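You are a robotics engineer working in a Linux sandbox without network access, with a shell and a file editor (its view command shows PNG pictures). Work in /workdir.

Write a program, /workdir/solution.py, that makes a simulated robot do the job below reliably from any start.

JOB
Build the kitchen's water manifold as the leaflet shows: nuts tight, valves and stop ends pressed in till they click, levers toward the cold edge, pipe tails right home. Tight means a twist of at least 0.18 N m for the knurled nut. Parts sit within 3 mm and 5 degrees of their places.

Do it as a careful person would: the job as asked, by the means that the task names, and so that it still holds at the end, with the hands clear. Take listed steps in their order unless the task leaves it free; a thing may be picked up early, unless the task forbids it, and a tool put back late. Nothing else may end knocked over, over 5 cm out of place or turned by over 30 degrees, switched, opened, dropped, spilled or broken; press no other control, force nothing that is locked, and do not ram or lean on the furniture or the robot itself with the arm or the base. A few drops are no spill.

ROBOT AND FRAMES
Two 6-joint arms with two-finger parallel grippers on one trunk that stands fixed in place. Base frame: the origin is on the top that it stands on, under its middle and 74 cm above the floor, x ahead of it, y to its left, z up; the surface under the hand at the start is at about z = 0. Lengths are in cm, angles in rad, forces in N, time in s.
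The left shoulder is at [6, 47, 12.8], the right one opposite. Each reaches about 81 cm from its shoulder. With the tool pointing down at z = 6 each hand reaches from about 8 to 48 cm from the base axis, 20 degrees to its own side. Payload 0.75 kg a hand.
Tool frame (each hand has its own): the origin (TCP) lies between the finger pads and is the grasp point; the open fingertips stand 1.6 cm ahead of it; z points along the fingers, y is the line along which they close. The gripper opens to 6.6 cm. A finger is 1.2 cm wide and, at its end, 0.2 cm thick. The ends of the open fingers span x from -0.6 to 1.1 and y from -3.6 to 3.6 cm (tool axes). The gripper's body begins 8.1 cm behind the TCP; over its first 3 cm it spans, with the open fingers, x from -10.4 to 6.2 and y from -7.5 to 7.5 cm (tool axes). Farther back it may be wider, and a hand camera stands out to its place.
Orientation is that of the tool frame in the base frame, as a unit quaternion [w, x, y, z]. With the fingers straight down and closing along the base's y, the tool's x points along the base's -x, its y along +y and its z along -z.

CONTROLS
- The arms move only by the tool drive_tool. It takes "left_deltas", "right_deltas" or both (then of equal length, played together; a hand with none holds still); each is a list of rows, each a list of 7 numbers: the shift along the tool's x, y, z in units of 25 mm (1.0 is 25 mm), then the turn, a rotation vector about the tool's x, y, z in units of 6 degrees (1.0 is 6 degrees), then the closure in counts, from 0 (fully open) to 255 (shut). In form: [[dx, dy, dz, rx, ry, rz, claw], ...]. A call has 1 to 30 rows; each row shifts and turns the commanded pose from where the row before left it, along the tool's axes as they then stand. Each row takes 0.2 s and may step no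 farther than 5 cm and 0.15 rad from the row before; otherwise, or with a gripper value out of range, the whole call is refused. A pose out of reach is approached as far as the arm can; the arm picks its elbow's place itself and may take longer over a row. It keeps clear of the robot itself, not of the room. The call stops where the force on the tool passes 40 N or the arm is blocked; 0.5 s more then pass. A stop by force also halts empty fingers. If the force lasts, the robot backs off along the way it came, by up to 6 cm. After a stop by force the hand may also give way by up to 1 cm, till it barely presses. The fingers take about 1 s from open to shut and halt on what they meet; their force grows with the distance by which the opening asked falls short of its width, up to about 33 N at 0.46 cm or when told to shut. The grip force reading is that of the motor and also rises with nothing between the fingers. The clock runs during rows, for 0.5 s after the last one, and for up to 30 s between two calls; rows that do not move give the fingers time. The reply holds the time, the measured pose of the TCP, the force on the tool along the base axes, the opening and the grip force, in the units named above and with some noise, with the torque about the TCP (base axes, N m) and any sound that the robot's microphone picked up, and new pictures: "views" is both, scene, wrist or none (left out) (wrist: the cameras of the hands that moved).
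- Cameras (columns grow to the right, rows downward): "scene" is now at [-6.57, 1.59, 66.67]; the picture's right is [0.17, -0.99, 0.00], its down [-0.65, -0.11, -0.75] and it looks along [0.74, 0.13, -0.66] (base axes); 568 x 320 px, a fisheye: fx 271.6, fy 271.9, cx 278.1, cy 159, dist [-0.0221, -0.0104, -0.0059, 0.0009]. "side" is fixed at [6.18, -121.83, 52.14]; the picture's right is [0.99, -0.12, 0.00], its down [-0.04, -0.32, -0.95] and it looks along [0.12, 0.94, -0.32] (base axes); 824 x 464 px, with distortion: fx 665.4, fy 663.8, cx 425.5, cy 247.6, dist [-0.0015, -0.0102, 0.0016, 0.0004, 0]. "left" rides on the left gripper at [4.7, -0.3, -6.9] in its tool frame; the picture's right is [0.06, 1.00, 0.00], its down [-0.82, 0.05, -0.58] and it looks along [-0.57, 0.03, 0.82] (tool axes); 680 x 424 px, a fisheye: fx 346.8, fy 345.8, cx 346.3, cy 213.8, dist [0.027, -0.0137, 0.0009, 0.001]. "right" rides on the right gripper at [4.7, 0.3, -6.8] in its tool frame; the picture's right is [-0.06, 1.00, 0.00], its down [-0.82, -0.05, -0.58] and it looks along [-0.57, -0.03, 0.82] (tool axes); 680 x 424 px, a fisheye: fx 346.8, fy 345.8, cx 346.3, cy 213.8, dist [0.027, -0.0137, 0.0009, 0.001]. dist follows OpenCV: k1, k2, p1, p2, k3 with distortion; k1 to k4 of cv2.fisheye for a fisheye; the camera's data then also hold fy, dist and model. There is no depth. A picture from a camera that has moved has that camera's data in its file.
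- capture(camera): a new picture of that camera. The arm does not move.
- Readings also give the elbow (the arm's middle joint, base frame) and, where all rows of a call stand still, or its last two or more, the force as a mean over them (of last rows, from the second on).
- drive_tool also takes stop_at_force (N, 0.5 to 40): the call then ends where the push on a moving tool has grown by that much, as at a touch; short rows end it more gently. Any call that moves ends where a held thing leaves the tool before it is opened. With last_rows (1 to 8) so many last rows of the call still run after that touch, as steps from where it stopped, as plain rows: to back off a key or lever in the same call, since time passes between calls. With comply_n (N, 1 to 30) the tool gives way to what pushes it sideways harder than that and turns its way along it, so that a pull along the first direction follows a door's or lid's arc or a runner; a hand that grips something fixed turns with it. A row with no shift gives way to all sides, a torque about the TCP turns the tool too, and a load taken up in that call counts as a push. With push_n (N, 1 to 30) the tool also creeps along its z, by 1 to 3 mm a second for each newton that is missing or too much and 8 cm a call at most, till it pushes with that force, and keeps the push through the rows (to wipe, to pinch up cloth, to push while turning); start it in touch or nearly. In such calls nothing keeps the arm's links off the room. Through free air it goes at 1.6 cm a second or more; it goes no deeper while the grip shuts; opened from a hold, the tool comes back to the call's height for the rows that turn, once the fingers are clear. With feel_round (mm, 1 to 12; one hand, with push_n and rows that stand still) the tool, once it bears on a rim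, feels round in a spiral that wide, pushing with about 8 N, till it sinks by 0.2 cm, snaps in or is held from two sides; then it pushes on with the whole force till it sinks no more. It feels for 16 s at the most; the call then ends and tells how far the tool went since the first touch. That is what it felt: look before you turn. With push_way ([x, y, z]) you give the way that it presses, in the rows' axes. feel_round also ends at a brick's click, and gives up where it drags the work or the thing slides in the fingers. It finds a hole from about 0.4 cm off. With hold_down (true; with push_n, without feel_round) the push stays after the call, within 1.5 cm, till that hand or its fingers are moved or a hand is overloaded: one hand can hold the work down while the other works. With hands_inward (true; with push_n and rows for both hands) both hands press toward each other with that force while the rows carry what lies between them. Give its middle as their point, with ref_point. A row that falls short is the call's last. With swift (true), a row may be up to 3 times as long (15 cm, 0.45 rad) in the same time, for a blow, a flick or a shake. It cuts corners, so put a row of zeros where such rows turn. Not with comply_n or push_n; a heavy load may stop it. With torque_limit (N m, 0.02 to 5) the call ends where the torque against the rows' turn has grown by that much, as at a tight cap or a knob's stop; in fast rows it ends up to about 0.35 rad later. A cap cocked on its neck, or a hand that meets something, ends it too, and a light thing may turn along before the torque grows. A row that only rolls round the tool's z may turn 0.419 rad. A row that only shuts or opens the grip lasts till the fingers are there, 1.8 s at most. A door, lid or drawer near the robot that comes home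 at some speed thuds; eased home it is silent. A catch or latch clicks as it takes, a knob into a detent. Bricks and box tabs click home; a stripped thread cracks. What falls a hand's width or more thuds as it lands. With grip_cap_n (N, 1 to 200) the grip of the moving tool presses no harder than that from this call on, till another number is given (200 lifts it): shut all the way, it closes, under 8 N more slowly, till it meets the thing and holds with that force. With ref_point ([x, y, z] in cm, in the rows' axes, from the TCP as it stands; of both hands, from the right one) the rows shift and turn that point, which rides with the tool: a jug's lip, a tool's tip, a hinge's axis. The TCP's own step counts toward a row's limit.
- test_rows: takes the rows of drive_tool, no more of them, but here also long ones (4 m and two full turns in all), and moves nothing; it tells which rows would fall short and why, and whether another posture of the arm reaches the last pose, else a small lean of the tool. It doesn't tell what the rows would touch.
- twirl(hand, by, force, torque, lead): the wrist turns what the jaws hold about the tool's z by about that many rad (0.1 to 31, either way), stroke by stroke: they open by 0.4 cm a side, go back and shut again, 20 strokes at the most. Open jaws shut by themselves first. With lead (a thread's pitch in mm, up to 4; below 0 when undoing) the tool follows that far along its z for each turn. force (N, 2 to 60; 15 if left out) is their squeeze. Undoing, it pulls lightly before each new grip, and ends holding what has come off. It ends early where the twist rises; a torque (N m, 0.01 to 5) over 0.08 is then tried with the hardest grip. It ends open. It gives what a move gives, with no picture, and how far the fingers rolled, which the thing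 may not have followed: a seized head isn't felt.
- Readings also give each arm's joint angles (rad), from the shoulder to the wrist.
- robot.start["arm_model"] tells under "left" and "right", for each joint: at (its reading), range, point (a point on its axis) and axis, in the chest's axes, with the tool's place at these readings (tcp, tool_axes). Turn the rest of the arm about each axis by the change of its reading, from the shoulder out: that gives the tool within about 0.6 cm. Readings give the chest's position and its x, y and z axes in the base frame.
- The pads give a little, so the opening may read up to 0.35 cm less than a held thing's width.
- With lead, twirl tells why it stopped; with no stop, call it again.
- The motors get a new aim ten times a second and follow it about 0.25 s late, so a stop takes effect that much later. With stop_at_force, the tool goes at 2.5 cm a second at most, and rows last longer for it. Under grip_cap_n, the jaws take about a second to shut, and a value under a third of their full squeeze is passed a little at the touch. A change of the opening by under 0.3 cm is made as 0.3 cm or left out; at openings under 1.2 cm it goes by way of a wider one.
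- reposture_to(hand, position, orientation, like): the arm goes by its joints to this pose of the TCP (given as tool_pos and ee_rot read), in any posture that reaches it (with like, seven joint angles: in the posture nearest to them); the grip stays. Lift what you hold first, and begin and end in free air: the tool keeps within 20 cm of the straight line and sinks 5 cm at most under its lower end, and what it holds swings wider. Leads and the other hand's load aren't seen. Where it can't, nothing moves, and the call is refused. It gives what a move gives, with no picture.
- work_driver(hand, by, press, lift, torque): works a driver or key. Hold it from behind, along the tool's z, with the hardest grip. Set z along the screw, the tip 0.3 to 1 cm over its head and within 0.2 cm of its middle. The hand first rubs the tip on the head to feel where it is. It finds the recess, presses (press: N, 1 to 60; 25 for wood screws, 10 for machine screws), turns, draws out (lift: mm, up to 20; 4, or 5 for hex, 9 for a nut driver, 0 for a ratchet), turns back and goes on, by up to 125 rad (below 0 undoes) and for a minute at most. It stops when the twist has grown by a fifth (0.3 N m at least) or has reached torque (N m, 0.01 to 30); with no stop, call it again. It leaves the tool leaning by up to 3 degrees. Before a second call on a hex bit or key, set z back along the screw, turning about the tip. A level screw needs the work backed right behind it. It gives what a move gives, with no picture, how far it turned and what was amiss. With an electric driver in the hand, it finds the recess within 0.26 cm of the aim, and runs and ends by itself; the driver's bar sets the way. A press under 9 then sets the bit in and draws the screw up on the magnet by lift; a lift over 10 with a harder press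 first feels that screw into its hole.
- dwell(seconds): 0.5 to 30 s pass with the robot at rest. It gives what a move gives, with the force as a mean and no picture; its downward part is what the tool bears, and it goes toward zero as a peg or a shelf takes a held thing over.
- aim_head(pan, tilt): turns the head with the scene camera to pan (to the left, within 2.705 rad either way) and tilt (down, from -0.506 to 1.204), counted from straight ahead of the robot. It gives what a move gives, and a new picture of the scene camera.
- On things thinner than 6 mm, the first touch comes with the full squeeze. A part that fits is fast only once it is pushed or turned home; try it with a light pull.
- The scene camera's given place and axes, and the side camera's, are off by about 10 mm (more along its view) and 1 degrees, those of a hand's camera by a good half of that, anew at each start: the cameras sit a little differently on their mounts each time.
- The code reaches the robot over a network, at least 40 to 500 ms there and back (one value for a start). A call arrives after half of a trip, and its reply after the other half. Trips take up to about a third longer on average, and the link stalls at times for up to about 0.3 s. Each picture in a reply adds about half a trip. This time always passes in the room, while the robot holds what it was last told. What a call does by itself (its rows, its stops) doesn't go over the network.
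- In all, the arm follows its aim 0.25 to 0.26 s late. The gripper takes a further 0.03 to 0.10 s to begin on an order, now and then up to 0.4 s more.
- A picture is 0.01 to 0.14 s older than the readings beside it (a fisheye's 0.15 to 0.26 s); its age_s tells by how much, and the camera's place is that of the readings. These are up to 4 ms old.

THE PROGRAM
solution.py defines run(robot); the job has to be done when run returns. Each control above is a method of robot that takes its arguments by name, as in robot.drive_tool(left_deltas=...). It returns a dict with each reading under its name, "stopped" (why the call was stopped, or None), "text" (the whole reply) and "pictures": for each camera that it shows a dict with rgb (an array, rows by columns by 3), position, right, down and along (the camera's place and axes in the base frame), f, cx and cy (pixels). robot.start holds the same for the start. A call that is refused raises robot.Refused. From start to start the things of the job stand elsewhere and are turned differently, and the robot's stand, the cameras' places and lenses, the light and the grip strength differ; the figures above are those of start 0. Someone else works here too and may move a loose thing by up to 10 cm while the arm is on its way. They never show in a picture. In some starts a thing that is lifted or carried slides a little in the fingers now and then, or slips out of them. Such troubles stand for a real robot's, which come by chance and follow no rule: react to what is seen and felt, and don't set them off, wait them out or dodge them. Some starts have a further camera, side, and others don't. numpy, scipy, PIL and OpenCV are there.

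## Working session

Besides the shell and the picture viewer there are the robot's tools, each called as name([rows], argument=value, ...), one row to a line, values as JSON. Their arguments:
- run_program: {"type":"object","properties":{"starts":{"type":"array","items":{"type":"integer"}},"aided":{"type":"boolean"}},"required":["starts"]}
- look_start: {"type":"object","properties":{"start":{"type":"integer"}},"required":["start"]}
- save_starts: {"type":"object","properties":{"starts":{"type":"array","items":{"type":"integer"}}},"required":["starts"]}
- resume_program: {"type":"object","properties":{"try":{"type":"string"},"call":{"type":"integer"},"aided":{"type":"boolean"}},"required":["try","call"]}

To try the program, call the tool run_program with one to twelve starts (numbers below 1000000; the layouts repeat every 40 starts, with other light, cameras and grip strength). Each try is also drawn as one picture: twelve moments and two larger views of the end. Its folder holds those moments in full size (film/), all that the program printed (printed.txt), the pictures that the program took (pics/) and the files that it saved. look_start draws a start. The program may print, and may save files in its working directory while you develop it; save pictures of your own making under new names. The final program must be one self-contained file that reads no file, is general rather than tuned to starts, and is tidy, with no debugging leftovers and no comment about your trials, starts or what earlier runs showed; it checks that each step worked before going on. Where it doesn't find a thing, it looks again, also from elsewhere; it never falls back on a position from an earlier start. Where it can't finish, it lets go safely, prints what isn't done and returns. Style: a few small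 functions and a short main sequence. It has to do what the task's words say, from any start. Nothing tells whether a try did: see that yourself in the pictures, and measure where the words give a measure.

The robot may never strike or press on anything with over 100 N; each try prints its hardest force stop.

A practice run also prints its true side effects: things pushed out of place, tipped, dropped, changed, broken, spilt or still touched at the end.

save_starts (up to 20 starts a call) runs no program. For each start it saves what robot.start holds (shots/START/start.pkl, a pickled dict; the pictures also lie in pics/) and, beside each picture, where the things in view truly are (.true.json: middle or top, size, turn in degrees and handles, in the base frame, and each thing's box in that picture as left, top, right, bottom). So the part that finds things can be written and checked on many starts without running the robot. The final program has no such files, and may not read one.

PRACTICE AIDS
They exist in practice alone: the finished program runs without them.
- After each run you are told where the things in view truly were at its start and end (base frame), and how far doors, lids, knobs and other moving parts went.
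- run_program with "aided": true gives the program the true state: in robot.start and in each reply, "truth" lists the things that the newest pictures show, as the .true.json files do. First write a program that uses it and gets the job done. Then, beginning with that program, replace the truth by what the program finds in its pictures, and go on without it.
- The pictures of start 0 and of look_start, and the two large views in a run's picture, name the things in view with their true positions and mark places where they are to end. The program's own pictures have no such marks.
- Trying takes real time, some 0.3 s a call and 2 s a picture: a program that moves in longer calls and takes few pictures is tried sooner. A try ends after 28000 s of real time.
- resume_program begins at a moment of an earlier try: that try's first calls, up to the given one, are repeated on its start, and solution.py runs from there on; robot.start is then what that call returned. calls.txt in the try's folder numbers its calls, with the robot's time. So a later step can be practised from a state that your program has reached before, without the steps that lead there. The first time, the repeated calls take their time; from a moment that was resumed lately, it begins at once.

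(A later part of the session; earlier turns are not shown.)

```bash
cd /workdir; cat src/h_bench.py src/g_kinds.py
```

```text
# ---------------------------------------------------------------- the bench and what is on it

# A seat's place is given on the plate. A part that is let down into it with the force may stop this much short.
# It is home when it looks no more than this much too high; a part that clicks home should also have been heard to.
NUTS, PUSH_FITS, CLICKING = 3, 4, (4, 5)
Seat = namedtuple("Seat", "step name x y z yaw force short high")
SEATS = ([Seat(1, name, 0, y, FLOOR, 0, 6, 0.55, 0.28) for name, y in (("hot manifold", ROW), ("cold manifold", -ROW))]
         + [Seat(2, "clamp", x, 0, 3.1, np.pi / 2, 7, 0.5, 0.42) for x in (-STUD, STUD)]
         + [Seat(3, "nut", x, 0, 4.5, 0, 7, 1.4, 0.72) for x in (-STUD, STUD)]
         + [Seat(4, name, x, y, 4.28, 0, 12, 0.92, 0.22)
            for name, y in (("red valve", ROW), ("blue valve", -ROW)) for x in PORTS[:3]]
         + [Seat(5, "stop end", PORTS[3], y, 4.28, 0, 12, 0.92, 0.22) for y in (ROW, -ROW)]
         + [Seat(6, "pipe", x, y, 8.3, 0, 7, 0.8, 0.3) for y in (ROW, -ROW) for x in PORTS[:3]])

AREA = ((8, 56), (-60, 64))
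LOOKOUTS = {"left": [(43, 50, -90), (29, 53, -90), (32, 40, -90), (32, 27, -80), (24, 12, -55), (32, 4, -20),
                     (29, 34, -20), (42, 43, 0)],
            "right": [(27, -48, 85), (27, -35, 90), (27, -22, 80), (24, -6, 60), (32, -12, -30), (25, -24, 35), (29, -40, 10)]}
ROBOT = ([rod(4.7, (0, 4.5)), rod(3.7, (0, 11))]
         + [block((-20, 2 - k / 2), (-1.9, 1.9), (0, 12 + 1.5 * k)) for k in range(20)]
         + [rod(radius, (0, top), at=shift(6, y)) for y in (47, -47) for radius, top in ((10.3, 2), (9.3, 14), (5, 40))])
TRAY_AND_LEAFLET = ([block((11, 32), (-17, 13), (0, 7)), block((14, 30), (-15, 11), (7, 11))]
                    + [block((17.5 + x, 40), (16, 51), (0, 1.43 * (x + 1))) for x in range(14)])


def middle(thing):
    return apply(thing.pose, (thing.low + thing.high) / 2)


def upright(thing):
    return thing.pose[2, 2] > 0.9


def lowest(part):
    return apply(part.pose, KINDS[part.name].points)[:, 2].min()


def best_views(views, point, count=3):
    def worth(view):
        return view.sample(view.pixels(point[None, None]), view.clear)[0, 0] * unit(point - view.pose[:3, 3])[2] ** 6
    return sorted(views, key=worth, reverse=True)[:count]


def collides(thing, others):
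    """Whether the core of the thing is in one of the others, or the core of one of those in it."""
    return any(b.distance(apply(a.pose, np.linspace(a.low, a.high, 11)[3:8])).min() < 0.1
               for near in others for a, b in ((thing, near), (near, thing)))


class Bench:
    """What is known of the things on the bench."""

    def __init__(self, arms):
        self.arms, self.failures, self.latest = arms, 0, None
        self.fixtures = [Thing("robot", ROBOT, np.eye(4))]
        self.plate, self.rack, self.loose, self.fitted = None, None, [], {}

    def assembly(self):
        return [self.plate, *self.fitted.values()]

    def things(self, *but):
        return [thing for thing in [*self.assembly(), self.rack, *self.loose] if thing and thing not in but]

    def obstacles(self, *but):
        return self.things(*but) + self.fixtures

    def missing(self, name):
        return KINDS[name].count - sum(thing.name == name for thing in self.things())

    def seat_pose(self, seat):
        return self.plate.pose @ shift(seat.x, seat.y, seat.z) @ turn(z=seat.yaw)

    def due_seats(self):
        """The empty seats of the leaflet's first unfinished step, those farthest from the rack's arm first."""
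        empty = [seat for seat in SEATS if seat not in self.fitted]
        return sorted((seat for seat in empty if seat.step == empty[0].step),
                      key=lambda seat: -norm(self.seat_pose(seat)[:3, 3] - self.arms[1].shoulder))

    def seat_of(self, part):
        """The due seat that the part has entered, if any."""
        for seat in self.due_seats():
            offset = inv(self.seat_pose(seat)) @ part.pose
            near = norm(offset[:2, 3]) < 0.9 and offset[2, 3] < max(1.15, seat.short)
            if seat.name == part.name and offset[2, 2] > 0.98 and near:
                return seat
        return None

    def accept(self, seat, part):
        self.loose.remove(part)
        self.fitted[seat] = part
        Arm.clicked = False

    def holes(self):
        return apply(self.rack.pose, np.insert(HOLES, 2, 0, 1))

    def bare_spots(self, points, relief, margin=1.5):
        """Poses on the bare bench at which the points stay clear of everything by the margin."""
        poses = [self.rack.pose @ shift(x, y) @ turn(z=yaw)
                 for x in range(-15, 16, 3) for y in range(-23, 41, 3) for yaw in turns(30)]
        return np.array([pose for pose in poses if relief.headroom(apply(pose, points), margin).min() > -0.1]).reshape(-1, 4, 4)

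    def stands(self, kind, relief):
        """The poses in which a part can be set aside: in an empty hole of the rack, or on the bare bench."""
        if kind.name not in PEG_FEET:
            return self.bare_spots(kind.points, relief)
        spots = self.holes()[relief.headroom(self.holes(), 0.6) > -RACK_TOP - 0.1] + PEG_FEET[kind.name] * UP
        return np.array([shift(*spot) @ turn(z=yaw) for spot in spots for yaw in turns(30)]).reshape(-1, 4, 4)

    def may_rest(self, thing, relief):
        standing = upright(thing) and thing.name in PEG_FEET
        if standing and norm((self.holes() - thing.pose[:3, 3]) / (1, 1, 1.8), axis=1).min() < 1.3:
            return True
        heights = relief.headroom(apply(thing.pose, KINDS[thing.name].points))
        return abs(heights.min()) < 0.7 if standing else np.median(heights) > 0 and heights.min() < 1.9

    def confirm(self, guess, views, tilt=0.06):
        """The guess fitted to the views, or None if they do not bear it out or other things hide most of it."""
        views, frame = best_views(views, middle(guess)), shift(*middle(guess))
        thing = fit(guess, views, self.things(), (tilt, tilt, 0.3, 1, 1, 0.4), 0.67 + guess.high[0] / 30, frame)
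        thing.support *= min(1, 1.6 * thing.seen / (1 + sum(len(Edges(view, thing, []).points) for view in views)))
        if thing.support < (0.38 if thing.name == "pipe" and upright(thing) else 0.5) or thing.seen < 40:
            return None
        thing.support += 0.1 * (upright(thing) and thing.name != "clamp")
        thing.pose = shift(z=max(0, -lowest(thing))) @ thing.pose
        return thing

    def guesses(self, kind, rest, floor, views, taken):
        """Places where a part of the kind may rest in this way at about this height, the likeliest first."""
        relief, (pose, marks, yaws) = Relief(self.obstacles(*self.loose)), rest
        shape = Thing(kind.name, kind.solids, shift(z=floor) @ pose)
        for _, pose in search(shape, [(colour, floor + height) for colour, height in marks], views, AREA, yaws, 80):
            if self.may_rest(shape.at(pose), relief) and not collides(shape.at(pose), taken):
                yield shape.at(pose)

    def candidates(self, kind, views, floor):
        """Parts of the kind that seem to rest at about this height. Places that are surely taken are passed over."""
        relief = Relief(self.obstacles(*self.loose))
        for rest in kind.rests:
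            sure = [*self.loose]
            for guess in islice(self.guesses(kind, rest, floor, views, sure), kind.count + 4):
                if (thing := self.confirm(guess, views)) and self.may_rest(thing, relief):
                    if thing.support > 0.8:
                        sure.append(thing)
                    yield thing

    def strays(self, kind, views):
        """Parts of the kind that seem to lean on something."""
        rolls = turns(60) if "valve" in kind.name else [0]
        for rest, floor in product(kind.slants(), (0, 1.3, 2.6, 4)):
            for guess, roll in product(islice(self.guesses(kind, rest, floor, views, self.things(self.rack, self.plate)), 2), rolls):
                if thing := self.confirm(guess.at(guess.pose @ turn(z=roll)), views, 0.2):
                    yield thing

    def expected(self, former, views):
        """Parts that are still where they were last known to rest, and parts that are in the due seats."""
        relief = Relief(self.obstacles())
        seated = [Thing(seat.name, KINDS[seat.name].solids, shift(z=height) @ self.seat_pose(seat))
                  for seat in self.due_seats() for height in (0, 0.8) if self.failures]
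        for guess in former + seated:
            thing = self.confirm(guess, views)
            if thing and (self.seat_of(thing) or guess in former and self.may_rest(thing, relief)):
                yield thing

    def find_plate(self, views):
        """Follows the plate, with all that is on it, if it was moved."""
        def attempt(pose):
            return fit(whole.at(pose), best_views(views, pose[:3, 3], 2), [], (0.003, 0.003, 0.1, 1, 1, 0.1))

        whole = joined(self.assembly())
        if attempt(whole.pose).support < 0.4:
            area = [(centre - 14, centre + 14) for centre in whole.pose[:2, 3]]
            marks = PLATE_MARKS + [("brass", 2.7)] * bool(self.fitted)
            poses = [whole.pose] + [pose for _, pose in search(whole.at(np.eye(4)), marks, views, area, turns(3), 4)]
            self.displace(self.assembly(), max(map(attempt, poses), key=lambda seen: seen.support).pose)

    def find_rack(self, views):
        shape = Thing("rack", rack(), np.eye(4))
        found = search(shape, [("hole", RACK_TOP + 0.01)], views, ((12, 44), (-48, -8)), np.arange(-20, 21, 2) * DEG, 1)
        if not found:
            raise Mishap("the rack is not to be seen")
        if not self.rack:
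            self.fixtures.append(Thing("tray and leaflet", TRAY_AND_LEAFLET, found[0][1]))
        self.rack = shape.at(found[0][1])

    def adopt(self, found, views):
        """Takes the best-supported of the things found that do not overlap as loose parts."""
        for thing in sorted(found, key=lambda thing: -thing.support):
            note("   cand", thing.name, thing.support, thing.seen, middle(thing), thing.pose[:3, 2], thing.pose[:3, 1])
            rivals = self.loose if self.seat_of(thing) else self.things(self.rack, self.plate)
            perched = lowest(thing) > 1.7 and Relief(self.loose).headroom(middle(thing) * (1, 1, 0), 0.3) < 0
            if self.missing(thing.name) and not (perched or collides(thing, rivals)) and self.confirm(thing, views):
                self.loose.append(thing)

    def recognise(self, views):
        """Finds the plate, the rack and the parts: first those that rest in a usual way, then those that lean."""
        self.find_plate(views)
        self.find_rack(views)
        former, self.loose = self.loose, []
        for floor in 0, RACK_TOP, 4:
            found = [thing for kind in KINDS.values() if self.missing(kind.name)
                     for thing in self.candidates(kind, views, floor)]
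            self.adopt(found if floor else [*found, *self.expected(former, views)], views)
        for name in {seat.name for seat in self.due_seats()}:
            if self.missing(name):
                self.adopt(self.strays(KINDS[name], views), views)
        note("SURVEY missing", {name: self.missing(name) for name in KINDS if self.missing(name)})

    def displace(self, things, pose):
        """Moves the things, as one, so that the first has this pose; returns that motion."""
        motion = pose @ inv(things[0].pose)
        for thing in things:
            thing.pose = motion @ thing.pose
        return motion

    def locate(self, things, view):
        """Moves the things, which rest on the bench as one, to where the view shows them, as far as it shows that
        surely; returns the motion."""
        whole = joined(things)
        whole.pose = shift(*whole.pose[:3, 3] * (1, 1, 0.4)) @ turn(z=heading(whole.pose[:, 0]))
        seen = best_fit(whole, view, self.things(*things), (0.003, 0.003, 0.03, 0.5, 0.5, 0.1), whole.pose)
        sure = np.linalg.solve(seen.certainty + np.diag([1, 1, 1, 600, 600, 1]), seen.certainty @ gap(whole.pose, seen.pose))
        note("  locate", whole.name, seen.support, seen.seen, gap(whole.pose, seen.pose) / U, sure[3:5])
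        if seen.support < 0.35 and seen.seen > 15:
            raise Mishap(f"the {whole.name} is not where it was")
        return self.displace(things, whole.pose @ step(sure))

    def centred(self, place, site, view):
        """The place, moved into line with the bore that is to take the part, if the view shows one there."""
        bores = [(apply(thing.pose, solid.middle), thing, solid) for thing in site for solid in thing.solids
                 if solid.colour == "hole" and solid.radius > 0.7]
        for centre, host, bore in bores:
            aside = (place[:3, 3] - centre) * (1, 1, 0)
            if norm(aside) < 0.8:
                rim = [solid for solid in host.solids if solid.distance(bore.middle) < 0.25]
                mouth = Thing("mouth", rim, shift(*aside) @ host.pose)
                behind = [Thing("host", [solid for solid in host.solids if solid not in rim], mouth.pose), *self.things(host)]
                seen = fit(mouth, [view], behind, (0.002, 0.002, 0.002, 0.2, 0.2, 0.02), 0.4, shift(*centre))
                note("  mouth", seen.support, seen.seen, (seen.pose - mouth.pose)[:3, 3])
                if seen.support > 0.6:
                    return shift(*apply(seen.pose, bore.middle) - centre - aside) @ place
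        return place


# ---------------------------------------------------------------- kinds of parts

HOLD = np.dtype([("pose", float, (4, 4)), ("width", float), ("price", float)])
SPARE, PAD, TIP = 1.0, (0.3, 0, 0.9), (0.4, 0, 1.6)
ROUND, ENDS = turns(15), turns(180)
FROM_ABOVE = np.array([0, 8, -8, 16, -16, 24, -24, 32, -32, 42, -42]) * DEG
FROM_ASIDE = np.array([90, -90, 75, -75, 105, -105]) * DEG
FROM_BELOW, ON_BOSS = [np.pi], 42.5 * DEG
PEG_FEET = {"red valve": 1.2, "blue valve": 1.2, "stop end": 1.2, "pipe": 0.8}


def lying(radius, length, roll=0, tilt=np.pi / 2):
    return shift(z=radius) @ turn(y=tilt) @ turn(z=roll) @ shift(z=-length / 2)


def overturned(height):
    return shift(z=height) @ turn(x=np.pi)


def pinches(point, width, azimuths, leans, pad=PAD, price=0):
    """Holds that bring a place on the pads to a point of the part: the tool's pose in the part's frame, the width
    and a price. Leaning back costs extra, as the part then hides its seat from the camera."""
    return [(hand_pose(point, azimuth, lean) @ inv(shift(*pad)), width, price + 0.6 * (-1 < lean < -0.2))
            for azimuth in azimuths for lean in leans]


class Kind:
    """A part's shape and number, the turns that leave it the same, the ways to hold it, and the ways it may rest:
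    each of these is a pose with marks and yaws for search()."""

    def __init__(self, name, solids, count, symmetry, pinches, rests):
        self.name, self.solids, self.count, self.pinches, self.rests = name, solids, count, pinches, rests
        self.symmetry = np.array([turn(z=angle) for angle in symmetry])
        self.points = skin(solids, 0.8)

    @cached_property
    def holds(self):
        shape = Thing(self.name, self.solids, np.eye(4))
        return np.array([(pose, width, price) for pose, width, price in self.pinches
                         if all(shape.distance(apply(pose, hand_points(width + spare))).min() > 0.08
                                for spare in (0.4, SPARE))], HOLD)

    def slants(self):
        """The ways in which a round part may rest against something."""
        body = max(self.solids, key=lambda solid: solid.radius)
        for tilt in np.arange(15, 170, 25) * DEG if self.name in (*PEG_FEET, "nut") else []:
            pose = shift(z=-apply(turn(y=tilt), self.points)[:, 2].min()) @ turn(y=tilt)
            heights = np.percentile(apply(pose, body.corners)[:, 2], (0, 100))
            yield pose, [(body.colour, height) for height in np.linspace(*heights, 5)[1:4]], turns(15)


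def manifold_kind(name, colour):
    return Kind(name, manifold(colour), 1, [0],
                [hold for x in (0, -1.5, 1.5, -3, 3) for hold in pinches((x, 0, 1), 2.6, ENDS, FROM_ABOVE, price=abs(x) / 3)],
                [(shift(z=0.6), [(colour, 4.7), (colour, 2.3), ("brass", 2)], turns(3))])


def valve_kind(colour):
    over_lever = [end + angle * DEG for end in ENDS for angle in (-24, -12, 0, 12, 24)]
    return Kind(colour + " valve", valve(colour), 3, [0],
                pinches((0, 0, 4.4), 2.6, ROUND, FROM_ABOVE)
                + [hold for z in (2.8, 5.75) for hold in pinches((0, 0, z), 2.6, ROUND, FROM_ASIDE)]
                + pinches((0, -0.5, 3), 3.6, over_lever, FROM_ASIDE, (0.3, 0, 0.6))
                + pinches((0, 0, 0.3), 1.5, ROUND, [*FROM_ASIDE[:2], *FROM_BELOW]),
                [(shift(z=1.2), [(colour, 7.1), ("white", 5.8)], turns(15))]
                + [(lying(1.3, 6, roll * DEG), [(colour, 1.3), ("white", 0.7)], turns(10)) for roll in (20, 160)])


KINDS = {kind.name: kind for kind in (
    manifold_kind("hot manifold", "red"), manifold_kind("cold manifold", "blue"), valve_kind("red"), valve_kind("blue"),
    Kind("clamp", clamp(), 2, ENDS,
         [hold for x in (0, -1.5, 1.5) for hold in pinches((x, 0, 1.15), 2.0, ENDS, FROM_ABOVE, price=abs(x) / 4)]
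         + [hold for x in (-4, 4) for hold in pinches((x, 0, 1.15), 2.0, ENDS, FROM_ABOVE, (0.3, 0, 1.25), 1.2)]
         + [hold for x in (-3, 3) for hold in pinches((x, 0, 1.15), 2.0, ENDS, FROM_BELOW, (0.4, 0, 1.4))],
         [(shift(z=0.4), [("white", 1.79)], turns(5, 180)), (overturned(1.8), [("white", 0.89)], turns(5, 180))]),
    Kind("nut", nut(), 2, ROUND,
         pinches((0, 0, 1.05), 2.4, ROUND, [0, *FROM_ASIDE[:2], *FROM_BELOW, 0.6, -0.6], (0.2, 0, 0.95)),
         [(shift(z=0.4), [("black", 1.5)], [0]), (overturned(2), [("black", 1)], [0]),
          (lying(1.5, 2.1), [("black", 1.5)], turns(20)), (lying(1.5, 2.1, 0, ON_BOSS), [("black", 1.6)], turns(20))]),
    Kind("stop end", stop_end(), 2, ROUND,
         pinches((0, 0, 2.35), 2.4, ROUND, [*FROM_ABOVE, *FROM_ASIDE[:2]])
         + pinches((0, 0, 0.4), 1.5, ROUND, [*FROM_ASIDE[:2], *FROM_BELOW]),
         [(shift(z=1.2), [("black", 4.1)], [0]), (shift(), [("black", 2.8)], [0]),
          (overturned(3), [("black", 1.4)], [0]), (lying(1.2, 4), [("black", 1.2)], turns(20))]),
    Kind("pipe", pipe(), 6, ROUND,
         [hold for z in (4.3, 5.2) for hold in pinches((0, 0, z), 1.5, ROUND, FROM_ABOVE, price=z / 3 - 1.4)]
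         + pinches((0, 0, 2.5), 1.5, ROUND, FROM_ASIDE, (0.3, 0, 1.05)),
         [(shift(z=0.8), [("copper", 7.7), ("copper", 5), ("copper", 3)], [0]),
          (lying(0.75, 7), [("copper", 0.75)], turns(10, 180))]))}
```

```bash
cd /workdir; cat src/e_arm.py src/f_calib.py
```

```text
# ---------------------------------------------------------------- arms

UPPER, FORE, HAND, CRANK = np.hypot(5.95, 30), 30.0, 19.975, np.arctan2(5.95, 30)
JOINT_LOW = np.array([-2.9, -1.2, 0.45, -2.2, 0.3, -2.98])
JOINT_HIGH = np.array([2.9, 1.18, 2.8, 2.2, 2.14, 2.98])
DRAG = np.array([0.17, 0.96, 0.35, 0.14, 0.19, 0.2]) * DEG
HOOK = np.array([0.9, 1.0, 1.2, 1.1, 1.1, 1.1]) * DEG
STIFFNESS = np.array([100, 290, 370, 50, 60, 12]) * 100.0
SHOULDER = np.array([0, 1, 0, 0, 0, 0])
ROW_UNITS = np.array([6 * DEG] * 3 + [2.5] * 3)
OVERREACH, MOST_TRIM, TRIM_GAIN = 0.07, 2 * DEG, 0.6 + 0.4 * SHOULDER
FULL_OPENING, CAMERA = 6.6, np.array([4.7, 0, -6.8])


def lower_limits(load):
    """The joints' lower limits. With a manifold the elbow has to stay well bent, or its friction reads as a blow."""
    return JOINT_LOW + (0, 0, 0.4 * bool(load and "manifold" in load.name), 0, 0, 0)


class Arm:
    """One arm. Its readings are corrected by joint offsets and a camera mount that calibrate() finds,
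    and its commands lead each joint by the friction that it drags and the load that bends it."""
    clicked = False  # Shared, as the robot has one microphone.

    def __init__(self, robot, side):
        self.robot, self.side, self.sign = robot, side, 1 if side == "left" else -1
        self.shoulder, self.home = np.array([6.0, 47.0 * self.sign, 12.8]), hand_pose((34, 52 * self.sign, 27), 0)
        self.offsets, self.mount = np.zeros(6), np.eye(4)
        self.claw, self.held, self.hold, self.width = 0, None, None, 0.0
        self.take(robot.start)
        self.restart()

    def take(self, reply):
        w, x, y, z = reply[self.side + "_ee_rot"]
        self.reading = shift(*reply[self.side + "_tool_pos"]) @ turn(*Rotation.from_quat([x, y, z, w]).as_rotvec())
        self.joints = np.delete(reply[self.side + "_joint angles"], 2)
        self.opening, self.reply = reply[self.side + "_opening"], reply
        self.twist = -self.reading[:3, 2] @ reply[self.side + "_wrist_torque"]
        self.force = np.array(reply[self.side + "_force"])
        heard = " ".join(line for line in reply["text"].splitlines() if line.startswith("heard"))
        Arm.clicked = "snap" in heard or Arm.clicked and "pop" not in heard
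        if self.held:
            self.held.pose = self.pose @ inv(self.hold)

    def restart(self):
        self.command, self.aim, self.known = self.reading, self.joints, False
        self.lead, self.trim, self.press = np.zeros(6), np.zeros(6), 0.0

    def heed(self, reply):
        """Takes the reply to a move; returns why the arm stopped short, or None."""
        self.take(reply)
        if reply["stopped"]:
            note("  STOP", reply["stopped"][:70], self.pose[:3, 3])
            self.restart()
        if self.held and self.opening < self.width - 0.6:
            name, self.held = self.held.name, None
            raise Mishap(f"the {name} slipped out of the fingers")
        return reply["stopped"]

    def reposture(self, command):
        """Goes by the joints to a command that is near; returns whether the robot has taken it."""
        x, y, z, w = Rotation.from_matrix(command[:3, :3]).as_quat()
        try:
            reply = self.robot.reposture_to(hand=self.side, position=command[:3, 3].tolist(),
                                            orientation=[w, x, y, z], like=np.insert(self.joints, 2, 0).tolist())
        except self.robot.Refused as why:
            note("  REFUSED", str(why)[:200])
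            return False
        self.command = command
        self.heed(reply)
        return True

    def align(self):
        """Tells the robot the command afresh, as it drifts over many rows and is lost at a stop."""
        if not self.known:
            self.command, self.known = self.reading, True
        self.reposture(self.command)

    def forward(self, q):
        s = -self.sign
        return (shift(*self.shoulder) @ turn(z=s * q[0]) @ turn(y=q[1]) @ shift(5.95, 0, 30) @ turn(y=q[2])
                @ shift(z=FORE) @ turn(z=s * q[3]) @ turn(y=q[4]) @ turn(z=s * q[5]) @ shift(z=HAND))

    def pose_at(self, q):
        return self.forward(q + self.offsets)

    def joints_for(self, poses):
        x, y, z = np.moveaxis(poses[..., :3, 3] - HAND * poses[..., :3, 2] - self.shoulder, -1, 0)
        swing, s = np.arctan2(y, x), -self.sign
        bend = np.arccos(np.clip((x * x + y * y + z * z - UPPER ** 2 - FORE ** 2) / (2 * UPPER * FORE), -1, 1))
        rise = np.arctan2(np.hypot(x, y), z) - np.arctan2(FORE * np.sin(bend), UPPER + FORE * np.cos(bend))
        east, north, up = np.moveaxis(poses[..., :3, :3], (-2, -1), (0, 1))
        out, across = east * np.cos(swing) + north * np.sin(swing), north * np.cos(swing) - east * np.sin(swing)
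        cos, sin = np.cos(rise + bend), np.sin(rise + bend)
        under, along = out * cos - up * sin, out * sin + up * cos
        return np.stack([s * swing, rise - CRANK, bend + CRANK, s * np.arctan2(across[2], under[2]),
                         np.arccos(np.clip(along[2], -1, 1)), s * np.arctan2(along[1], -along[0])], -1) - self.offsets

    def room(self, poses, load=None):
        """How far (rad) the joints stay inside their working range at these poses; below 0 is out of reach."""
        q = self.joints_for(poses)
        return np.minimum(q - lower_limits(load), JOINT_HIGH - q).min(-1)

    def within_reach(self, pose, slack=0.0):
        """The pose, drawn toward the shoulder if the arm is too short for it."""
        inward = unit((self.shoulder - pose[:3, 3]) * (1, 1, 0))
        least = lower_limits(self.held)[2] - slack
        while self.joints_for(pose)[2] < least and inward @ (self.shoulder - pose[:3, 3]) > 20:
            pose = shift(*inward / 4) @ pose
        return pose

    def sag(self, q, press=0.0):
        """How far the arm's weight, less the force with which it presses down, bends each joint."""
        def energy(q):
            tool = self.pose_at(q)
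            return 480 * np.cos(q[1] + CRANK) + (10.6 - press) * tool[2, 3] - 8.1 * HAND * tool[2, 2]
        return (energy(q) - np.array([energy(q + nudge) for nudge in 1e-4 * np.eye(6)])) / 1e-4 / STIFFNESS

    def correction(self, q):
        return self.pose_at(q) @ inv(self.forward(q))

    @property
    def pose(self):
        return self.correction(self.joints) @ self.reading

    def at_home(self):
        return norm(self.pose[:3, 3] - self.home[:3, 3]) < 5

    def path(self, goals, pace=3.0):
        """Joint angles, a row each, along straight lines through the goals where the joints allow it."""
        rows = [self.aim]
        for goal in goals:
            a, b, start = rows[-1], self.joints_for(goal), self.pose_at(rows[-1])
            count = int(np.ceil(max(norm(goal[:3, 3] - start[:3, 3]) / pace, abs(b - a).sum() / 0.25,
                                    norm(gap(start, goal)[:3]) / 0.1, abs(b - a)[5] / 0.1, 1)))
            shares = np.linspace(0, 1, count + 1)[1:, None]
            swung = a + shares * (b - a)
            straight = np.array([self.pose_at(q) for q in swung])
            straight[:, :3, 3] = start[:3, 3] + shares * (goal[:3, 3] - start[:3, 3])
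            rows += list(self.joints_for(straight) if self.room(straight).min() > -0.05 else swung)
        return rows[1:]

    def drive(self, rows, views="none", **options):
        deltas = {self.side + "_deltas": [[*map(float, row), self.claw] for row in rows]}
        return self.heed(self.robot.drive_tool(**deltas, views=views, **options))

    def aim_at(self, q):
        """Takes the joint angles as the new aim; returns the command that gets the arm there.
        A joint that gives way to its load drags the more, the greater that load is."""
        self.lead, self.aim = np.clip(self.lead + (q - self.aim) / (0.15 * DEG), -1, 1), q
        strain = 0.3 * self.sag(q) - 0.27 * DEG * SHOULDER
        return self.forward(q + DRAG * self.lead + strain * (1 + self.lead) + self.trim - self.sag(q, self.press))

    def glide(self, q):
        """Goes by the joints to angles that are near, which is more exact than going by rows."""
        self.known = True
        if not self.reposture(self.aim_at(q)):
            self.follow([q])
        elif not self.known:
            raise Mishap(f"the {self.side} arm met something")

    def follow(self, path, rest=0, views="none", **options):
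        """Goes along the joint angles. Returns whether the torque limit, if one is given, ended the move."""
        if not self.known:
            self.align()
        rows = []
        for q in [*path, *[path[-1]] * rest]:
            first, six = self.command, gap(self.command, self.aim_at(q))
            count = int(np.ceil(max(norm(six[:3]) / 0.145, norm(six[3:]) / 4.8, 1)))
            for share in np.linspace(0, 1, count + 1)[1:]:
                rows.append(np.roll(gap(self.command, first @ step(share * six)) / ROW_UNITS, 3))
                self.command = first @ step(share * six)
        for first in range(0, len(rows), 30):
            if stop := self.drive(rows[first:first + 30], views if first + 30 >= len(rows) else "none", **options):
                if "torque grew" not in stop:
                    raise Mishap(f"the {self.side} arm met something")
                return True
        return False

    def move(self, *goals, pace=3.0, **options):
        self.follow(self.path([self.within_reach(goal, OVERREACH) for goal in goals], pace), **options)

    def settle(self, goal, way, tolerance, point=(0, 0, 0), slack=0.3):
        """Brings a point of the tool to its place, within the tolerance across the way and the slack along it,
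        with each joint ready to go on against the way. While it misses, it backs off along the way and comes again."""
        if self.room(goal, self.held) < -OVERREACH:
            raise Mishap(f"the {self.side} arm does not reach its place")
        q = self.joints_for(goal)
        away = q - self.joints_for(shift(*-way) @ goal)
        self.follow(self.path([goal], 1.2))
        for _ in range(4):
            miss = apply(self.pose, point) - apply(goal, point)
            note("  settle", miss, (q - self.joints) / DEG, self.trim / DEG)
            if norm(np.cross(miss, way)) < tolerance and abs(miss @ way) < slack:
                break
            hook = np.maximum(HOOK, abs(away)) * np.where(abs(away) > 0.2 * DEG, np.sign(away), np.where(self.lead > 0, -1, 1))
            shortfall = (q - self.joints) * (self.lead * hook < -0.5 * HOOK)
            self.trim = np.clip(self.trim + TRIM_GAIN * shortfall, -MOST_TRIM, MOST_TRIM)
            for share in 1, 0.3, 0:
                self.glide(q + share * hook)
        if norm(apply(self.pose, point) - apply(goal, point)) > 0.8:
            raise Mishap(f"the {self.side} arm does not get to its place")

    def wound(self, q):
        """How far the hand is rolled in the sense that tightens."""
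        return -self.sign * q[5]

    def wind(self, angle, about=(0, 0, 0), **options):
        """Rolls the hand to this angle, keeping a point of the tool where it is."""
        end, centre = np.r_[self.aim[:5], -self.sign * angle], apply(self.pose_at(self.aim), about)
        poses = map(self.pose_at, np.linspace(self.aim, end, 2 + int(norm(end - self.aim) / 0.13))[1:])
        return self.follow([self.joints_for(shift(*centre - apply(pose, about)) @ pose) for pose in poses], **options)

    def nudge(self, angle):
        """Turns the command a little about the hand's axis."""
        self.command = self.command @ turn(z=angle)
        self.drive([(0, 0, 0, 0, 0, angle / ROW_UNITS[0])])

    def bear(self, force):
        """Presses straight down with this force, and no other, from where the hand stands.
        Only the shoulder is led past its friction, so the other joints hold still."""
        self.aim = np.where(SHOULDER, self.joints, self.aim) if self.press and force else self.joints
        self.lead, self.trim, self.press = np.sign(force) * SHOULDER, np.zeros(6), force
        self.follow([self.aim], rest=1)

    def grip(self, opening, views="none"):
        self.claw = int(round(255 * np.clip(1 - opening / FULL_OPENING, 0, 1)))
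        self.drive(np.zeros((2, 6)), views)


# ---------------------------------------------------------------- calibration

WORKPLACE, CLEAR_OF_TRUNK = np.array([28.0, 4.0, 0.0]), 14
PLATE_MARKS = [("red", 0.81), ("blue", 0.81)]
MOUNT_SPREAD = np.array([0.5 * DEG] * 3 + [0.5, 0.5, 1.0])
OFFSET_SPREAD = np.array([1.2, 0.4, 0.4, 3, 3, 3]) * DEG


def sight_fingers(view):
    starts = [view.fingers.at(view.tool @ shift(x, 0, z)) for x in (-0.7, 0.7) for z in (-1.6, 0, 1.6)]
    return max((fit(start, [view], [], [0.02] * 3 + [1] * 3, 1.0) for start in starts), key=lambda f: f.support)


def sight_plate(view, guess, doubt, yaws):
    area = [(middle - doubt, middle + doubt) for middle in guess.pose[:2, 3]]
    poses = search(guess.at(np.eye(4)), PLATE_MARKS, [view], area, yaws, 3)
    fits = [fit(guess.at(pose), [view], [], [0.1] * 3 + [2] * 3, 0.9) for _, pose in poses]
    return max((f for f in fits if f.support > 0.7 and f.seen > 100), key=lambda f: f.support * f.seen, default=None)


def adjust(arms, plate, sightings):
    """Finds the joint offsets, the camera mounts and the plate's pose that explain the sightings best."""
    def settle(x):
        plate.pose = flat @ shift(*x[:2]) @ turn(z=x[2])
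        for arm, own in zip(arms, x[3:].reshape(-1, 12)):
            arm.offsets, arm.mount = own[:6], step(own[6:])

    def misses(x):
        settle(x)
        return np.concatenate([
            root @ gap(view.told @ view.arm.mount @ seen,
                       view.reading if name == "fingers" else inv(view.arm.correction(view.joints)) @ plate.pose)
            for view, name, seen, root in sightings])

    flat = shift(*plate.pose[:2, 3]) @ turn(z=heading(plate.pose[:, 0]))
    spread = np.concatenate([[10, 10, 0.5]] + [OFFSET_SPREAD, MOUNT_SPREAD] * len(arms))
    x = np.zeros(len(spread))
    for _ in range(8):
        x, _ = improve(lambda x: misses(x) / 6, x, spread, 0.4)
    return misses(x)


def sighting(view, thing):
    floor = np.diag([0.1 * DEG] * 3 + [0.02] * 3) ** 2
    doubt = inv(thing.certainty + 1e-3 * np.eye(6)) + floor
    return view, thing.name, inv(view.pose) @ thing.pose, np.linalg.cholesky(inv(doubt)).T


def facing(target, azimuth, lean, distance, roll=0.0, slant=0.34):
    """A tool pose whose camera sees the target this far away, and by the slant off the fingers' direction."""
    pose = hand_pose((0, 0, 0), azimuth, lean) @ turn(x=roll)
    return shift(*(target - apply(pose, CAMERA + distance * np.array([-np.sin(slant), 0, np.cos(slant)])))) @ pose


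TOUR = [(0, .45, 0), (-.7, .1, .3), (-1.5, -.1, -.3), (-1.6, .4, .2), (-.6, -.4, 0), (0, .1, -.35), (.7, -.3, .3),
        (1.6, .1, -.3), (1.5, -.4, .2), (.7, .5, 0), (.2, .6, .3), (-.4, .6, -.3)]


def calibrate(arms):
    """Each hand looks at its own fingers, and at the plate from many sides. Returns the plate."""
    board, sightings, known = Thing("plate", plate(), shift(*WORKPLACE)), [], False
    for arm in arms:
        arm.move(arm.home)
    for arm in arms:
        views = []
        for swing, lean, roll in TOUR * 2:
            middle = board.pose[:3, 3]
            goal = arm.within_reach(facing(middle, heading(middle - arm.shoulder) + swing, lean, 27, roll))
            if len(views) == len(TOUR) or arm.room(goal) < 0 or (goal @ shift(z=-HAND))[0, 3] < CLEAR_OF_TRUNK:
                continue
            arm.move(goal, rest=2, views="wrist")
            view = View(arm)
            if len(views) < 2:
                sightings.append(sighting(view, sight_fingers(view)))
                adjust(arms, board, sightings)
                view.place()
            yaws = heading(board.pose[:, 0]) + np.arange(-8, 9, 4) * DEG if known else np.arange(0, 360, 5) * DEG
            seen = sight_plate(view, board, 7 if known else 20, yaws)
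            if seen:
                board.pose, known = seen.pose, True
                views.append(view)
                sightings.append(sighting(view, seen))
                misses = adjust(arms, board, sightings)
                note("cal", arm.side, round(seen.support, 2), seen.seen, np.median(abs(misses)), abs(misses).max())
        arm.move(arm.home)
    return board
```

```bash
cd /workdir; grep -E "RESULT|MISHAP|^[0-9]+ plan|SURVEY|STOP" runs/036_start242/notes.txt | cut -c1-170 | tail -50; cat dev/plan40.py
```

```text
65 plan cold manifold 0.93 left lean 8.0 [23.07 13.28  1.4 ] False
100 RESULT cold manifold 0 -4.0 0.91 220 [-0.4  -0.02  0.02  0.03 -0.03 -0.06]
100 plan hot manifold 0.1 left lean 0.47 [22.35  5.34  1.45] False
137 RESULT hot manifold 0 4.0 0.91 212 [-0.05  0.17  0.05  0.03 -0.01 -0.05]
137 plan clamp 0.08 left lean 0.32 [33.43  8.45  3.17] False
169 RESULT clamp -10.8 0 0.81 54 [-0.    0.12 -0.03  0.01  0.   -0.03]
169 plan clamp 0.08 left lean 0.29 [11.93 10.16  3.11] False
199 RESULT clamp 10.8 0 0.92 57 [ 0.01 -0.14  0.24 -0.05 -0.02 -0.18]
199 plan nut 0.09 left lean 0.19 [33.42  8.55  4.58] False
279   STOP stopped in row 13 (left hand): the torque grew by the amount asked; th [33.28  8.74  6.78]
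287   STOP stopped in row 2 (left hand): the torque grew by the amount asked; the [33.38  8.9   6.78]
308 RESULT nut -10.8 0 0.67 47 [-0.21 -0.03  0.01  0.01  0.09  0.21]
308 plan nut 0.16 left lean 0.35 [11.86 10.14  4.51] False
391   STOP stopped in row 6 (left hand): the torque grew by the amount asked; the [12.03 10.52  6.48]
399   STOP stopped in row 2 (left hand): the torque grew by the amount asked; the [11.91 10.55  6.53]
408 RESULT nut 10.8 0 0.55 46 [-0.25  0.01 -0.19 -0.02  0.06  0.18]
408 plan blue valve 1.44 left lean 15.83 [30.03 13.09  4.37] False
447 RESULT blue valve -7.2 -4.0 0.81 120 [-0.64  0.39 -0.48 -0.04 -0.08  0.13]
450 RESULT blue valve -7.2 -4.0 0.77 132 [-0.62  0.5   0.24 -0.04 -0.15  0.22]
450 plan blue valve 1.98 right lean 23.79 [25.31 13.31  4.24] False
484 RESULT blue valve -2.4 -4.0 0.72 112 [ 0.05  0.57 -6.2   0.04  0.12  0.21]
489 RESULT blue valve -2.4 -4.0 0.73 127 [-0.81  0.36 -1.81  0.08  0.07  0.15]
489 plan red valve 0.44 right lean 7.84 [29.49  5.02  4.31] False
524 RESULT red valve -7.2 4.0 0.76 114 [-0.85 -0.62 -3.1   0.08  0.06  0.23]
529 RESULT red valve -7.2 4.0 0.77 128 [-2.02 -0.29 -2.99  0.07  0.01  0.03]
529 plan red valve 0.34 right lean 0.54 [24.68  5.4   4.32] False
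565 RESULT red valve -2.4 4.0 0.74 90 [ 0.15 -0.48 -0.04  0.08 -0.02  0.18]
570 RESULT red valve -2.4 4.0 0.78 129 [-0.25 -0.03 -0.16  0.08 -0.02  0.07]
570 plan red valve 3.54 left lean 43.99 [22.  0. 22.] True
604 plan red valve 1.3 right lean 0.78 [19.9   5.75  4.21] False
637 RESULT red valve 2.4 4.0 0.91 108 [ 0.26 -0.42 -0.19  0.03  0.07  0.08]
642 RESULT red valve 2.4 4.0 0.82 127 [-0.85 -0.57 -0.17  0.05  0.01 -0.02]
642 plan blue valve 5.61 right lean 58.65 [32.  0. 22.] True
647 MISHAP the blue valve is out of reach 
701 SURVEY missing {}
701 MISHAP no blue valve is to be had 
751 SURVEY missing {}
751 MISHAP no blue valve is to be had 
805 SURVEY missing {}
805 MISHAP no blue valve is to be had 
858 SURVEY missing {}
858 MISHAP no blue valve is to be had 
911 SURVEY missing {}
911 MISHAP no blue valve is to be had 
962 SURVEY missing {}
962 MISHAP no blue valve is to be had 
1013 SURVEY missing {}
1013 MISHAP no blue valve is to be had 
1065 SURVEY missing {}
1065 MISHAP no blue valve is to be had 
from lib import *
import time
NAMES={'hot manifold':'hot manifold','cold manifold':'cold manifold','pipe tail':'pipe','bridge clamp':'clamp','red stem valve':'red valve','blue stem valve':'blue valve','stop end':'stop end'}
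def world(s):
    st=load(s); T={}
    for f in glob.glob(f'/workdir/shots/{s}/pics/*.true.json'):
        d=json.load(open(f))
        for t in (d['things'] if isinstance(d,dict) else d): T[(t['name'],tuple(t['centre']))]=t
    T=list(T.values()); arms=[Arm(Fake(st),k) for k in ('left','right')]
    p=[t for t in T if 'plate' in t['name']][0]
    B=Bench(arms); B.plate=Thing('plate',plate(),shift(*p['centre'][:2])@turn(z=p['yaw']*DEG))
    pipes=[t['centre'] for t in T if t['name']=='pipe tail']; R=shift(max(c[0] for c in pipes)-6.4,max(c[1] for c in pipes)-10.8)
    B.rack=Thing('rack',rack(),R); B.fixtures.append(Thing('b',TRAY_AND_LEAFLET,R))
    def add(n,P): B.loose.append(Thing(n,KINDS[n].solids,P))
    for t in T:
        n=NAMES.get(t['name']); c=np.array(t['centre']); Y=turn(z=t['yaw']*DEG)
        if n and 'manifold' in n: add(n,shift(*c)@Y@shift(1.62,0,-2.15))
        if n=='clamp': add(n,shift(*c)@Y@turn(x=np.pi*(t['tilt']>90))@shift(z=-.7))
        if n and 'valve' in n and t['tilt']>45: 
            th=Thing(n,KINDS[n].solids,np.eye(4)); P=Y@turn(z=LY)@lying(1.3,6,ROLL*DEG); add(n,shift(*(c-apply(P,(0,-.5,3)))[:2])@P)
    for k in range(6): add('pipe',R@shift(*[(0,-5.4),(0,-10.8),(6.4,10.8),(6.4,5.4),(6.4,0),(6.4,-5.4)][k],.8))
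    add('stop end',R@shift(-6.4,-5.4,1.2)); add('stop end',R@shift(0,0,1.2))
    for n,spots in (('red valve',[(-6.4,10.8),(-6.4,5.4),(-6.4,0)]),('blue valve',[(0,10.8),(0,5.4),(-6.4,-10.8)])):
        for x,y in spots[:B.missing(n)]: add(n,R@shift(x,y,1.2)@turn(z=-np.pi/2))
    for x,y in (14.5,59),(14.5,56): add('nut',R@shift(x,y,.8))
    return B
LY=np.pi/2; ROLL=25
import lib; lib.note=lambda *a:None
if __name__=='__main__':
  for s in map(int,sys.argv[1:]):
    B=world(s); t0=time.time(); out=[]
    while seats:=B.due_seats():
        try: seat,part=choose(B)
        except Mishap: seat=seats[0]; part=[p for p in B.loose if p.name==seat.name][0]
        T=targets(B,seat,part); tag=''
        for _ in range(6):
            cost,*plan=Route(B,part,T).plan()
            if cost==np.inf: tag+='FAIL'; break
            arm,hold,place,taken=plan; tag+='%s%s'%('' if tag else '%.1f'%cost,arm.side[0]); arm.held,arm.hold,arm.width=part,hold['pose'],hold['width']
            if place is None:
                tool=hand_pose((0,0,0),0); arm.opening=hold['width']; tool[2,3]=.3-apply(tool,bulk(arm))[:,2].min(); G=B.bare_spots(apply(tool,bulk(arm)),Relief(B.obstacles(part)))@tool; part.pose=G[arm.room(G).argmax()]@inv(arm.hold); arm.held=None; tag+='L'; print(middle(part),part.pose[2,:3])
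            elif taken is not None: o=other(B,arm); arm.held=None; o.held,o.hold,o.width=part,taken['pose'],taken['width']; tag+='H'
            elif norm(place[:3,3]-T[0,:3,3])>.1: arm.held=None; part.pose=place; tag+='S'
            else: tag+='%.0f'%(np.arccos(-(place@hold['pose'])[2,2]-1e-9)/DEG); arm.held=None; break
        for a in B.arms: a.held=None
        part.pose=B.seat_pose(seat); B.loose.remove(part); B.fitted[seat]=part
        if len(tag)>5 or float(tag[:3] if tag[0]!='F' else 9)>.6 or seat.name=='nut' and tag[-1]!='0': out.append(seat.name[:3]+':'+tag)
    print(s,'%.0fs'%(time.time()-t0),' '.join(out),flush=True)
```

```bash
cd /workdir; grep -nE "^(64[0-9]|70[01]) " runs/036_start242/notes.txt | cut -c1-200 | head -60; ls runs/036_start242 | head -50
```

```text
485:640   travel left [20.25  8.53 16.4 ] 0 19.0
486:642   locate plate 0.7 806 [ 0.42  0.24  0.16  0.12  0.01 -0.06] [0.11 0.01]
487:642   lever 0.76 0.0 0.4
488:642 RESULT red valve 2.4 4.0 0.82 127 [-0.85 -0.57 -0.17  0.05  0.01 -0.02]
489:642 checkpoint 11 t=1364 cpu=213
490:642 plan blue valve 5.61 right lean 58.65 [32.  0. 22.] True
491:643   travel left [34. 52. 27.] 0 19.0
492:646   travel right [ 11.99 -30.28  10.05] 1 16.0
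493:647   spot blue valve 0.78 138 [-1.05  1.92 -0.13 -0.08  0.23  0.15]
494:647   lever 0.46 18.53 0.13
495:647   replan [[2.61]] [[inf]]
496:647 MISHAP the blue valve is out of reach 
497:647 checkpoint 11 t=1380 cpu=217
498:648   travel left [34. 52. 27.] 0 3.0
521:701    cand stop end 1.03 69 [ 26.57 -22.76   2.56] [ 0.01 -0.01  1.  ] [0.1  0.99 0.01]
522:701    cand stop end 1.03 69 [ 26.57 -22.76   2.54] [ 0.   -0.01  1.  ] [0.11 0.99 0.01]
523:701    cand stop end 1.03 69 [ 26.57 -22.77   2.56] [ 0.01 -0.01  1.  ] [-0.11  0.99  0.01]
524:701    cand pipe 1.01 85 [ 32.97 -17.31   4.22] [ 0.01 -0.    1.  ] [-0.36  0.93  0.01]
525:701    cand pipe 1.01 83 [ 32.95 -17.28   4.24] [ 0.01 -0.01  1.  ] [-0.24  0.97  0.01]
526:701    cand pipe 1.0 81 [ 33.1  -11.91   4.12] [-0. -0.  1.] [-0.4   0.92 -0.  ]
527:701    cand pipe 0.97 82 [ 33.03 -11.91   4.15] [ 0.01 -0.    1.  ] [ 0.25  0.97 -0.  ]
528:701    cand pipe 0.93 82 [ 33.06 -22.7    4.09] [ 0.01 -0.01  1.  ] [-0.45  0.89  0.01]
529:701    cand stop end 0.92 75 [ 20.16 -28.13   2.48] [0.01 0.   1.  ] [ 0.12  0.99 -0.  ]
530:701    cand pipe 0.91 81 [ 26.49 -28.18   4.12] [0.02 0.01 1.  ] [-0.29  0.96 -0.  ]
531:701    cand pipe 0.89 79 [ 33.07 -28.1    4.09] [-0.01  0.    1.  ] [-0.17  0.99 -0.  ]
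532:701    cand stop end 0.88 75 [ 20.16 -28.15   2.56] [ 0.01 -0.    1.  ] [0.1  0.99 0.  ]
533:701    cand stop end 0.88 75 [ 20.16 -28.14   2.54] [ 0.01 -0.    1.  ] [0.13 0.99 0.  ]
534:701    cand pipe 0.87 82 [ 26.51 -28.16   4.07] [0.03 0.01 1.  ] [ 0.36  0.93 -0.02]
535:701    cand pipe 0.87 85 [ 33.01 -22.7    4.16] [ 0. -0.  1.] [0.21 0.98 0.  ]
536:701    cand pipe 0.86 78 [ 33.05 -28.11   4.07] [0.01 0.   1.  ] [-0.07  1.   -0.  ]
537:701    cand pipe 0.86 81 [ 26.47 -33.54   4.15] [ 0.03 -0.    1.  ] [-0.15  0.99  0.01]
538:701    cand pipe 0.82 78 [ 26.5  -33.53   4.09] [ 0.03 -0.    1.  ] [ 0.11  0.99 -0.  ]
539:701    cand blue valve 0.82 191 [ 14.71 -34.25   1.27] [-0.43 -0.9   0.03] [-0.9   0.43  0.01]
540:701    cand blue valve 0.73 198 [ 14.68 -34.26   1.1 ] [-0.44 -0.9   0.03] [-0.84  0.42  0.36]
541:701 SURVEY missing {}
542:701 checkpoint 11 t=1513 cpu=249
543:701 MISHAP no blue valve is to be had 
544:701 checkpoint 11 t=1513 cpu=249
cal.pkl
calls.txt
ck100.pkl
ck1013.pkl
ck1065.pkl
ck137.pkl
ck169.pkl
ck199.pkl
ck308.pkl
ck408.pkl
ck450.pkl
ck489.pkl
ck529.pkl
ck570.pkl
ck642.pkl
ck647.pkl
ck65.pkl
ck701.pkl
ck751.pkl
ck805.pkl
ck858.pkl
ck911.pkl
ck962.pkl
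film
film.png
log.pkl
notes.txt
pics
printed.txt
solution.py
```

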